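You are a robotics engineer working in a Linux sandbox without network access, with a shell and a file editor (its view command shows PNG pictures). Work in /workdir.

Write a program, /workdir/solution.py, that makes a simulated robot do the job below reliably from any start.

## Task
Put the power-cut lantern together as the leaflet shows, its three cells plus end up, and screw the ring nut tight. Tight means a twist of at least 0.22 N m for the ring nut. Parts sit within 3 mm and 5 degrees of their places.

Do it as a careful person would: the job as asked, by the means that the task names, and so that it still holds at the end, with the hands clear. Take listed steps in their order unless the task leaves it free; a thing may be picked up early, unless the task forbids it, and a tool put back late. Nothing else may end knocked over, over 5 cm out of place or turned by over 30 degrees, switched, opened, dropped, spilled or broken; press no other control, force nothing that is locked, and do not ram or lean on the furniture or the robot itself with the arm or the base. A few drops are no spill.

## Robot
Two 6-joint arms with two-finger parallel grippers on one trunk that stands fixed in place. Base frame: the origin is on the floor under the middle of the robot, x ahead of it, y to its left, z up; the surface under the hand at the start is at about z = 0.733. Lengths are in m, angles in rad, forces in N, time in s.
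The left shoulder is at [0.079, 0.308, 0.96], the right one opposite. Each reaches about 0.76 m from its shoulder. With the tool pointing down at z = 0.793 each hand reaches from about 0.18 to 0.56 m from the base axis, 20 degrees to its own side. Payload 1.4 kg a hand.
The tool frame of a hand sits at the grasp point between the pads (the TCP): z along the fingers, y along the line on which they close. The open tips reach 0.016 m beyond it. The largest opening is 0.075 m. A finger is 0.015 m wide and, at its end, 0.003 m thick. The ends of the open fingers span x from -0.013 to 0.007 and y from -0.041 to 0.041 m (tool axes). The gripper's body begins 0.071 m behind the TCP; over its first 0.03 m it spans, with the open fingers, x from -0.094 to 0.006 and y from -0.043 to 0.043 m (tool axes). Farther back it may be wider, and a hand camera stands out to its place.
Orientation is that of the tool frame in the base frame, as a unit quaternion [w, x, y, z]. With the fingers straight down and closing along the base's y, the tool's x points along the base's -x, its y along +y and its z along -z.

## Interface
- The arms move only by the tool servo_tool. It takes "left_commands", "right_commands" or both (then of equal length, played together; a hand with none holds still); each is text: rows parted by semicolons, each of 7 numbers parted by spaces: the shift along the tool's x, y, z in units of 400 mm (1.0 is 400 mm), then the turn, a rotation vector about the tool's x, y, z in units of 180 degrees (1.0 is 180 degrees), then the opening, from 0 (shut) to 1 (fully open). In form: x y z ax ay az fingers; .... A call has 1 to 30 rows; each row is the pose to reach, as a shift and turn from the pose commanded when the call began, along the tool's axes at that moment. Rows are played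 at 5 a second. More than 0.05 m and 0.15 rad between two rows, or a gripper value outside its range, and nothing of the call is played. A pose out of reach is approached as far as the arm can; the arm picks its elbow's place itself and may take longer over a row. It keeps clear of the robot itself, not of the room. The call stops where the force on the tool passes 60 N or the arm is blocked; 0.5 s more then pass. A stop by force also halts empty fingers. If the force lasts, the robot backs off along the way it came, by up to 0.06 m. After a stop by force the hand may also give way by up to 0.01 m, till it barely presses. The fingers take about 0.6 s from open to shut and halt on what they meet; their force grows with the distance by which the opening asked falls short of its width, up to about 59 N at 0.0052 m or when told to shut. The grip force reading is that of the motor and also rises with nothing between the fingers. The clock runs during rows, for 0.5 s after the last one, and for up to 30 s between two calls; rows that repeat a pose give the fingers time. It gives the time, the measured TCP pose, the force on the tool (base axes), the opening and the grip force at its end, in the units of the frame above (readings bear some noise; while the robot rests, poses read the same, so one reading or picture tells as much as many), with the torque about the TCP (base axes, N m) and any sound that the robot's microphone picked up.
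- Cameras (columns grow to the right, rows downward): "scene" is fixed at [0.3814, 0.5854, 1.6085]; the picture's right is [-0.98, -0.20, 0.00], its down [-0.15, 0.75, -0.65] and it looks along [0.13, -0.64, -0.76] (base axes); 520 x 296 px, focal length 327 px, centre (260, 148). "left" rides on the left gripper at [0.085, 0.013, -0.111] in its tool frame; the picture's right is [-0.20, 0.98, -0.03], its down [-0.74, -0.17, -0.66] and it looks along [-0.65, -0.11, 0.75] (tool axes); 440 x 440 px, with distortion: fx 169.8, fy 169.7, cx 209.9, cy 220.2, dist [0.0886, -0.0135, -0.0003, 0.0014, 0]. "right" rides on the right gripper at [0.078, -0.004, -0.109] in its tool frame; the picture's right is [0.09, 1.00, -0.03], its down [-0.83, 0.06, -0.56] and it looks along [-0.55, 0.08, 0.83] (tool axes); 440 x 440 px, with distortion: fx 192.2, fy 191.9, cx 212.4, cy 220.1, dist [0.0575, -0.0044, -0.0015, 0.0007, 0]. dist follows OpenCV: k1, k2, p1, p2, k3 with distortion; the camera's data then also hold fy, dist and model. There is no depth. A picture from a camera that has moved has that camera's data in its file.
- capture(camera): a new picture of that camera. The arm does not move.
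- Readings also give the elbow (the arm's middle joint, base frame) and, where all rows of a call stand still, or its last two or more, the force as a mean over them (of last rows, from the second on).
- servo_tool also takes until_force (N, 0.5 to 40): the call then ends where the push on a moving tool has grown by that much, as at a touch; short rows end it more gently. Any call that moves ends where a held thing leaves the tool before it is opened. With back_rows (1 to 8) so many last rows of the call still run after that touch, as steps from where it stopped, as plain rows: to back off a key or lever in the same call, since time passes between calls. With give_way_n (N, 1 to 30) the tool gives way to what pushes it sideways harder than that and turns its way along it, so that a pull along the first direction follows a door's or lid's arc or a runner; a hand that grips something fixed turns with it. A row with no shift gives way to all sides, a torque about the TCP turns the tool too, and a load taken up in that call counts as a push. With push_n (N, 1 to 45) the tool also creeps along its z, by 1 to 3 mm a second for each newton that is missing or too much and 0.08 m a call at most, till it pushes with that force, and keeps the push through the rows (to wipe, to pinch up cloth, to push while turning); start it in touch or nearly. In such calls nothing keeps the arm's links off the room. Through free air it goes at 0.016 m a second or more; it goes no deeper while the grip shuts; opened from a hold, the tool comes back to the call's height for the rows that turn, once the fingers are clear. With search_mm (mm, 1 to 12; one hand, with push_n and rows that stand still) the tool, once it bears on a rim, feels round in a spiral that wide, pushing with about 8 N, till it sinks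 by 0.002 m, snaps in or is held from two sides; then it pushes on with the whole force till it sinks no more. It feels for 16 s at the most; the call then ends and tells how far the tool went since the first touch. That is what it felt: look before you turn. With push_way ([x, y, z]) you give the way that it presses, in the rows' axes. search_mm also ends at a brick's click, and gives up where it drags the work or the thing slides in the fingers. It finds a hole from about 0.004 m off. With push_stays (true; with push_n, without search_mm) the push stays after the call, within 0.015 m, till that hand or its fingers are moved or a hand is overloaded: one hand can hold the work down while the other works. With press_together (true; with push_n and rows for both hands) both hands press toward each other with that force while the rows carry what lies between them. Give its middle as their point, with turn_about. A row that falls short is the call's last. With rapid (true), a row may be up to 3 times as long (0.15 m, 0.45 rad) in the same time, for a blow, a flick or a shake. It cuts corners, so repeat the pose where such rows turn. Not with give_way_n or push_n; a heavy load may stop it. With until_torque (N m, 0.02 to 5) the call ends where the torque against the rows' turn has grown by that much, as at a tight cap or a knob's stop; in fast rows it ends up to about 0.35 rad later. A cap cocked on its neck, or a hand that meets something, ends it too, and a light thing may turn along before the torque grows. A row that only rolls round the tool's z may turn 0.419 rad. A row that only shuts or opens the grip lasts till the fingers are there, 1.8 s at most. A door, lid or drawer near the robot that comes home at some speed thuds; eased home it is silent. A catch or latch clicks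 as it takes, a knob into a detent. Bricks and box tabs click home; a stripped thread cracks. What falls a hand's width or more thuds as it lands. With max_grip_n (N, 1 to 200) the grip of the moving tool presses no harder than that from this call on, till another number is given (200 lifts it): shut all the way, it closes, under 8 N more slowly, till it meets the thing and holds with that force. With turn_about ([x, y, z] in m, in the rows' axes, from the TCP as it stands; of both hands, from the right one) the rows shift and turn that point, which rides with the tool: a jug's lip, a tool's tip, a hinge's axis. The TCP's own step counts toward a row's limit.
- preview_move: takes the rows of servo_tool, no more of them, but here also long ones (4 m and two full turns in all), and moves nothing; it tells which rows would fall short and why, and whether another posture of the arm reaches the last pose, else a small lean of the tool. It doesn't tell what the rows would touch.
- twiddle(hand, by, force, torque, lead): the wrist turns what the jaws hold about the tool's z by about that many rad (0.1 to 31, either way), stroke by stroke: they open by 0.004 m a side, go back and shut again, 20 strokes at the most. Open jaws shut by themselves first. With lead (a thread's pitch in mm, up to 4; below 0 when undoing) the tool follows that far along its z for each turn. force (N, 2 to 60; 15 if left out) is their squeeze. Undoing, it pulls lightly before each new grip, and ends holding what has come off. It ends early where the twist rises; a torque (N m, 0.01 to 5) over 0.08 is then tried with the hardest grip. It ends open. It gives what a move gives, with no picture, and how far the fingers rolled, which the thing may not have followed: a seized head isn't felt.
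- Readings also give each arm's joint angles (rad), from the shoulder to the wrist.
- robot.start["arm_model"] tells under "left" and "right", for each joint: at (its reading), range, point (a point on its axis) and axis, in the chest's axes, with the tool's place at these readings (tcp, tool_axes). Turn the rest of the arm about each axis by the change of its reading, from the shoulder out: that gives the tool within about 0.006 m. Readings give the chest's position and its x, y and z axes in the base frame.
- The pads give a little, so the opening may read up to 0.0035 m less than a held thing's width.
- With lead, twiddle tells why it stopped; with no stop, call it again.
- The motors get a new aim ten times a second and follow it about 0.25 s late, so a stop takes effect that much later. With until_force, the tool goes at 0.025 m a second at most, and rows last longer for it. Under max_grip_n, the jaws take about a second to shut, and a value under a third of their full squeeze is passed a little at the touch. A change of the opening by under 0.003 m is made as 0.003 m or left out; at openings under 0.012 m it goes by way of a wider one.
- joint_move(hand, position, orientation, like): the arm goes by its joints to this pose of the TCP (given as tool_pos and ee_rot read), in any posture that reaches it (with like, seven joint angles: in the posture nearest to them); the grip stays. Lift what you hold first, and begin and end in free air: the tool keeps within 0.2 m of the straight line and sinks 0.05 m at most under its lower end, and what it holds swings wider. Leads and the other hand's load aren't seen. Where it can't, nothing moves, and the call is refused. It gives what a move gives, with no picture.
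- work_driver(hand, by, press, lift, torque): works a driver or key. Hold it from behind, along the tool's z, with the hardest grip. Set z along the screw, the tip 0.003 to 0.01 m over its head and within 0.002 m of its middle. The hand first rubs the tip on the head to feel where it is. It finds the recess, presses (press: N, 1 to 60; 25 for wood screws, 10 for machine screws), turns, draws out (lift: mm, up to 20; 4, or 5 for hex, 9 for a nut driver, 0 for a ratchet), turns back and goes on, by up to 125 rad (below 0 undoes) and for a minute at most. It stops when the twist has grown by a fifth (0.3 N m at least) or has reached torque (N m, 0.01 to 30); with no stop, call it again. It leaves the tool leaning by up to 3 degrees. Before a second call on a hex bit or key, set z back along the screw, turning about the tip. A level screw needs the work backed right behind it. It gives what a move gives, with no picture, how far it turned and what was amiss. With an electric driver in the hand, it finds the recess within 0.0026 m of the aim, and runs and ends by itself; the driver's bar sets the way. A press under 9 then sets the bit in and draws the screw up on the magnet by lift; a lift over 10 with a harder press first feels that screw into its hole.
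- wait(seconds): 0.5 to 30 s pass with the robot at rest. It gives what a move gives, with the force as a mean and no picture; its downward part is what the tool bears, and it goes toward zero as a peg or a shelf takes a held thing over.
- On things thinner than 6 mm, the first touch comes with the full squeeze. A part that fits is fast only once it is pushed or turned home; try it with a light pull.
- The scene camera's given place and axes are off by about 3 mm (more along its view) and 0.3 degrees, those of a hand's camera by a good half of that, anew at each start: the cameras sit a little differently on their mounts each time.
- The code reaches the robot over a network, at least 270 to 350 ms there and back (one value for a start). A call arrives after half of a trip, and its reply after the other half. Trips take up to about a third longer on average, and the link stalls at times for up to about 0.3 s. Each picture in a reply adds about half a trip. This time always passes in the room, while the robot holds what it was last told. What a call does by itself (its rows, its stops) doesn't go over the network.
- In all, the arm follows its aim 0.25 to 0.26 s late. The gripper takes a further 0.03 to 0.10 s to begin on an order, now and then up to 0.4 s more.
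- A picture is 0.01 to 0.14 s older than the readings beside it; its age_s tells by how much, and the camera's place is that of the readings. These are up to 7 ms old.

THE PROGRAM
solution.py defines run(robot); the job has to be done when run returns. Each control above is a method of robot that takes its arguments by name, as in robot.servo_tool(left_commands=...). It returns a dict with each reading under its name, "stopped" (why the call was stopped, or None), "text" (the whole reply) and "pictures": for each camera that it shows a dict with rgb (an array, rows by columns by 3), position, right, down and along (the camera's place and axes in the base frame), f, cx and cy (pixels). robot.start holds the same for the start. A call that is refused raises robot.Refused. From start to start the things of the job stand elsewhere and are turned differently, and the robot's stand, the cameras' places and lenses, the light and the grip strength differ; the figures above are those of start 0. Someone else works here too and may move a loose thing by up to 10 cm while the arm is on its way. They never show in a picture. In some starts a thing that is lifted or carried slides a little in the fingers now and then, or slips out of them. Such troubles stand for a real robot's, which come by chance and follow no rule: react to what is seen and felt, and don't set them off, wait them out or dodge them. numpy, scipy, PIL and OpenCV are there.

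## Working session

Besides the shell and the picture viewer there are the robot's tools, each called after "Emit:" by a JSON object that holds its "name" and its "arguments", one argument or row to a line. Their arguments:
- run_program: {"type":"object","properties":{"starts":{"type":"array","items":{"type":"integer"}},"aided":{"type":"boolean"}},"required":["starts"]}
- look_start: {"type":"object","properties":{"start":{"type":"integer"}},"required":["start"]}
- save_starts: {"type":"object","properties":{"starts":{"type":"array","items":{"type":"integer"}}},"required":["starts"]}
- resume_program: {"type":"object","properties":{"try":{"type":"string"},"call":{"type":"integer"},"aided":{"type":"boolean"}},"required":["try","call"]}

Start 0 reads:
clock: 0.0
left_tool_pos: [0.287, 0.414, 0.9535]
left_ee_rot: [-0.018, -0.008, 1.0, 0.003]
left_wrist_force: [-0.2, 0.7, -0.8]
left_moment: [0.02, -0.01, -0.01]
left_width: 0.075
left_gripper_force: 0.0
left_joint angles: [-0.391, 0.12, 0.0, 1.812, 1.243, 1.59, -0.375]
left_elbow: [0.1079, 0.3199, 1.222]
right_tool_pos: [0.3026, -0.2542, 1.009]
right_ee_rot: [0.006, -0.004, 1.0, 0.01]
right_wrist_force: [0.0, -0.1, -0.1]
right_moment: [0.03, -0.03, 0.02]
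right_width: 0.075
right_gripper_force: 0.0
right_joint angles: [0.148, 0.059, 0.0, 1.648, 1.419, 1.553, 0.143]
right_elbow: [0.095, -0.295, 1.2242]
chest position: [-0.0001, 0.0, 0.9602]
chest axes: [[1.0, 0.0, 0.0], [0.0, 1.0, 0.0], [0.0, 0.0, 1.0]]
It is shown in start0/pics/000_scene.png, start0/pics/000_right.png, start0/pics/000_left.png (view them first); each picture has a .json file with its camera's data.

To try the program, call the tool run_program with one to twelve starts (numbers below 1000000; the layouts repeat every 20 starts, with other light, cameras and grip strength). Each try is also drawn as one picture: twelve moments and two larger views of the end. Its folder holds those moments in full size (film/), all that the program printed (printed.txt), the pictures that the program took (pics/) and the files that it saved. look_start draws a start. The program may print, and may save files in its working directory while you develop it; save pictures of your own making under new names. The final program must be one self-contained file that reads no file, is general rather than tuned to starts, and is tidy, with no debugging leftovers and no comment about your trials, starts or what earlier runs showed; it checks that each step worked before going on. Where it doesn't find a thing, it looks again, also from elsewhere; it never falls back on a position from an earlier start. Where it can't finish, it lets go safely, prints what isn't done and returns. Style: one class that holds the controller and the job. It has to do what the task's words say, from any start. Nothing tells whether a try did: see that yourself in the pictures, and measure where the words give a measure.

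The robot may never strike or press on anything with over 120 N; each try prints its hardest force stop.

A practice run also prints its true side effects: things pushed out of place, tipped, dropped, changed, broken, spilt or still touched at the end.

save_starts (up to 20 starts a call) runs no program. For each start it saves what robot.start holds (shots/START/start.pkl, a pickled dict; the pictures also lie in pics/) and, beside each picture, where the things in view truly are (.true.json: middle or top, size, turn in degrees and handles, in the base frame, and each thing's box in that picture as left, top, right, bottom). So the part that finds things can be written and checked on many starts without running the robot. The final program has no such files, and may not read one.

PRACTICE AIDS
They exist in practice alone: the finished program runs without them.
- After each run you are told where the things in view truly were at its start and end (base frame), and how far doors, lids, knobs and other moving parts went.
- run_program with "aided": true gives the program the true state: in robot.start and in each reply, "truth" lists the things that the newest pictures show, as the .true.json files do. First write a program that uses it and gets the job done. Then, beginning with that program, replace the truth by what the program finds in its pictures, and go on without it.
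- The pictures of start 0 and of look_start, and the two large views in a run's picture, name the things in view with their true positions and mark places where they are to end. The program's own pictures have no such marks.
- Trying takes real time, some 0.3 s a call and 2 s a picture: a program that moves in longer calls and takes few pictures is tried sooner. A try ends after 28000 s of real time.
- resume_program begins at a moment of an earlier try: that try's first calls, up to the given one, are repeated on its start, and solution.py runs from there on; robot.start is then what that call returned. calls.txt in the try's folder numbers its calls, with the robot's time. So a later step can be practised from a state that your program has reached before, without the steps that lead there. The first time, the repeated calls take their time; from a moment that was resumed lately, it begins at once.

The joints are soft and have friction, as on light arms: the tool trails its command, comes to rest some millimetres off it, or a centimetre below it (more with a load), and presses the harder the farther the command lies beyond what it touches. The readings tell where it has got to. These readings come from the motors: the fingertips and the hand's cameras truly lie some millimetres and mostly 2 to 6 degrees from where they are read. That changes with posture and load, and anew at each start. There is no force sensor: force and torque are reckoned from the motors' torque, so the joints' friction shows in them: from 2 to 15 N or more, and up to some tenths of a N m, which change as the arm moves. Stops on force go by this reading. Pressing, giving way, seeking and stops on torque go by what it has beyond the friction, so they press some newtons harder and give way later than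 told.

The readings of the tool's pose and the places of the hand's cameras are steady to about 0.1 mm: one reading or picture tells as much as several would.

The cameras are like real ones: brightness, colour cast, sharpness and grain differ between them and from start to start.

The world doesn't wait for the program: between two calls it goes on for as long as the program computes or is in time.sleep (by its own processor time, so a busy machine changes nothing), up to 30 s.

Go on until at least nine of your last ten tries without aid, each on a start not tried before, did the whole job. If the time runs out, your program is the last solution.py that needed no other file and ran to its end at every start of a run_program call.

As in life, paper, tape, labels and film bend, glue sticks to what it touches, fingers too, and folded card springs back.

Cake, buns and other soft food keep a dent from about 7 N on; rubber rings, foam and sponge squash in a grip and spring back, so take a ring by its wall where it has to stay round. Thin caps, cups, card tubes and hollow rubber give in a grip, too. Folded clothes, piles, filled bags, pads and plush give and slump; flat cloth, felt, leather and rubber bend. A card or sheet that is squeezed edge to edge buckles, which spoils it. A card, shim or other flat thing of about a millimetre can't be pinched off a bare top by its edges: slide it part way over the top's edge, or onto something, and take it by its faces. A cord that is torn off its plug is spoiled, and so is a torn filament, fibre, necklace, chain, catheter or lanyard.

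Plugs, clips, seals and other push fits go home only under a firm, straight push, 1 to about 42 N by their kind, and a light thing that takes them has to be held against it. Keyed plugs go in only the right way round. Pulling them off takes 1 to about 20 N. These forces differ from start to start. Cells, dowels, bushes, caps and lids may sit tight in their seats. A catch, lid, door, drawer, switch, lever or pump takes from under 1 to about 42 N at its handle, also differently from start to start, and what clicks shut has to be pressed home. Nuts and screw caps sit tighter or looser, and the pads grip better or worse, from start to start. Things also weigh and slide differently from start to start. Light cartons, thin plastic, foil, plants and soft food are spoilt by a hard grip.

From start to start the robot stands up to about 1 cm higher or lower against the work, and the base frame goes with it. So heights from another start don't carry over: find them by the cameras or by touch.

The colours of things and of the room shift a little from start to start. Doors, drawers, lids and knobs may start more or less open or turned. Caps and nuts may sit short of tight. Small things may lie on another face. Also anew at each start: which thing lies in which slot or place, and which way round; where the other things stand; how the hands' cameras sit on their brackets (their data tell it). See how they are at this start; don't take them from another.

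```bash
cd /workdir; ls -laR . | head -60; cat start0/pics/*.json; nproc; free -g; python3 -V
```

```text
.:
total 16
drwxr-xr-x  4 agent agent 4096 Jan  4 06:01 .
drwxr-xr-x 22 root  root  4096 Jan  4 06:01 ..
drwxr-xr-x  2 agent agent 4096 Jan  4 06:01 pics
drwxr-xr-x  3 agent agent 4096 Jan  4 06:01 start0

./pics:
total 8
drwxr-xr-x 2 agent agent 4096 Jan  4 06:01 .
drwxr-xr-x 4 agent agent 4096 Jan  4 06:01 ..

./start0:
total 12
drwxr-xr-x 3 agent agent 4096 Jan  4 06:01 .
drwxr-xr-x 4 agent agent 4096 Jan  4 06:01 ..
drwxr-xr-x 2 agent agent 4096 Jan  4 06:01 pics

./start0/pics:
total 744
drwxr-xr-x 2 agent agent   4096 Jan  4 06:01 .
drwxr-xr-x 3 agent agent   4096 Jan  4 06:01 ..
-rw-r--r-- 1 agent agent    278 Jan  1  1970 000_left.json
-rw-r--r-- 1 agent agent 266738 Jan  1  1970 000_left.png
-rw-r--r-- 1 agent agent    275 Jan  1  1970 000_right.json
-rw-r--r-- 1 agent agent 253285 Jan  1  1970 000_right.png
-rw-r--r-- 1 agent agent    199 Jan  1  1970 000_scene.json
-rw-r--r-- 1 agent agent 215302 Jan  1  1970 000_scene.png
{"position": [0.2057, 0.4248, 1.0666], "right": [0.1831, 0.9828, 0.0222], "down": [0.7628, -0.1562, 0.6275], "along": [0.6202, -0.0979, -0.7783], "f": 169.8, "cx": 209.9, "cy": 220.2, "fy": 169.7, "dist": [0.0886, -0.0135, -0.0003, 0.0014, 0], "model": "radial", "age_s": 0.034}{"position": [0.2231, -0.2603, 1.1169], "right": [-0.1, 0.9937, 0.0507], "down": [0.8225, 0.0539, 0.5661], "along": [0.5599, 0.0983, -0.8228], "f": 192.2, "cx": 212.4, "cy": 220.1, "fy": 191.9, "dist": [0.0575, -0.0044, -0.0015, 0.0007, 0], "model": "radial", "age_s": 0.024}{"position": [0.3814, 0.5854, 1.6085], "right": [-0.9799, -0.1993, 0.0], "down": [-0.1515, 0.7453, -0.6493], "along": [0.1294, -0.6363, -0.7605], "f": 326.9, "cx": 260.0, "cy": 148.0, "age_s":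 0.054}2
               total        used        free      shared  buff/cache   available
Mem:               3           0           3           0           0           3
Swap:              0           0           0
Python 3.13.15
```

View /workdir/start0/pics/000_scene.png

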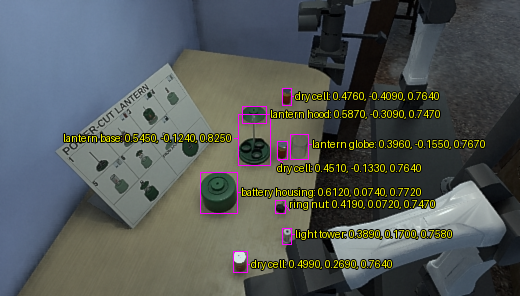

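View /workdir/start0/pics/000_right.png

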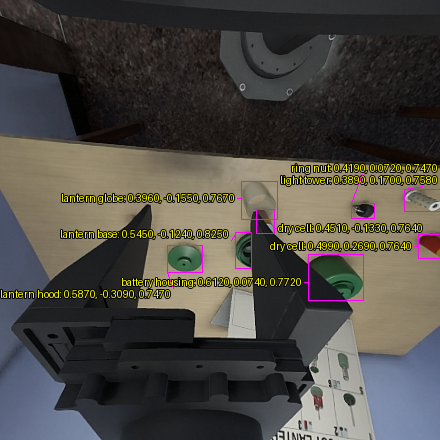

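View /workdir/start0/pics/000_left.png

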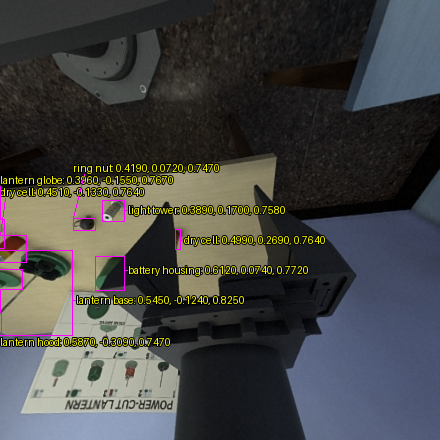

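Emit:
{"name": "save_starts", "arguments": {
  "starts": [0,1,2,3,4,5,6,7,8,9,10,11,12,13,14,15,16,17,18,19]
}}

```text
shots/0: start.pkl, pics/000_scene.true.json, pics/000_right.true.json, pics/000_left.true.json
shots/1: start.pkl, pics/000_scene.true.json, pics/000_right.true.json, pics/000_left.true.json
shots/2: start.pkl, pics/000_scene.true.json, pics/000_right.true.json, pics/000_left.true.json
shots/3: start.pkl, pics/000_scene.true.json, pics/000_right.true.json, pics/000_left.true.json
shots/4: start.pkl, pics/000_scene.true.json, pics/000_right.true.json, pics/000_left.true.json
shots/5: start.pkl, pics/000_scene.true.json, pics/000_right.true.json, pics/000_left.true.json
shots/6: start.pkl, pics/000_scene.true.json, pics/000_right.true.json, pics/000_left.true.json
shots/7: start.pkl, pics/000_scene.true.json, pics/000_right.true.json, pics/000_left.true.json
shots/8: start.pkl, pics/000_scene.true.json, pics/000_right.true.json, pics/000_left.true.json
shots/9: start.pkl, pics/000_scene.true.json, pics/000_right.true.json, pics/000_left.true.json
shots/10: start.pkl, pics/000_scene.true.json, pics/000_right.true.json, pics/000_left.true.json
shots/11: start.pkl, pics/000_scene.true.json, pics/000_right.true.json, pics/000_left.true.json
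shots/12: start.pkl, pics/000_scene.true.json, pics/000_right.true.json, pics/000_left.true.json
shots/13: start.pkl, pics/000_scene.true.json, pics/000_right.true.json, pics/000_left.true.json
shots/14: start.pkl, pics/000_scene.true.json, pics/000_right.true.json, pics/000_left.true.json
shots/15: start.pkl, pics/000_scene.true.json, pics/000_right.true.json, pics/000_left.true.json
shots/16: start.pkl, pics/000_scene.true.json, pics/000_right.true.json, pics/000_left.true.json
shots/17: start.pkl, pics/000_scene.true.json, pics/000_right.true.json, pics/000_left.true.json
shots/18: start.pkl, pics/000_scene.true.json, pics/000_right.true.json, pics/000_left.true.json
shots/19: start.pkl, pics/000_scene.true.json, pics/000_right.true.json, pics/000_left.true.json
```

Emit:
{"name": "look_start", "arguments": {
  "start": 1
}}

```text
clock: 0.0
left_tool_pos: [0.2736, 0.1932, 1.0235]
left_ee_rot: [0.005, 0.005, 1.0, -0.004]
left_wrist_force: [0.0, 0.5, -0.6]
left_moment: [0.0, 0.01, 0.0]
left_width: 0.0749
left_gripper_force: 0.0
left_joint angles: [0.393, 0.026, 0.0, 1.625, 1.478, 1.569, 0.382]
left_elbow: [0.0851, 0.29, 1.2242]
right_tool_pos: [0.2959, -0.402, 0.9528]
right_ee_rot: [-0.016, 0.008, 1.0, -0.005]
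right_wrist_force: [-0.7, 0.0, 0.3]
right_moment: [0.01, 0.01, 0.0]
right_width: 0.0749
right_gripper_force: 0.0
right_joint angles: [-0.34, 0.131, 0.0, 1.801, 1.237, 1.592, -0.325]
right_elbow: [0.1109, -0.3179, 1.2219]
chest position: [0.0, 0.0001, 0.9601]
chest axes: [[1.0, -0.0004, 0.0], [0.0004, 1.0, 0.0], [0.0, 0.0, 1.0]]
pictures: runs/002_start1/pics/000_scene.png, runs/002_start1/pics/000_right.png, runs/002_start1/pics/000_left.png
```

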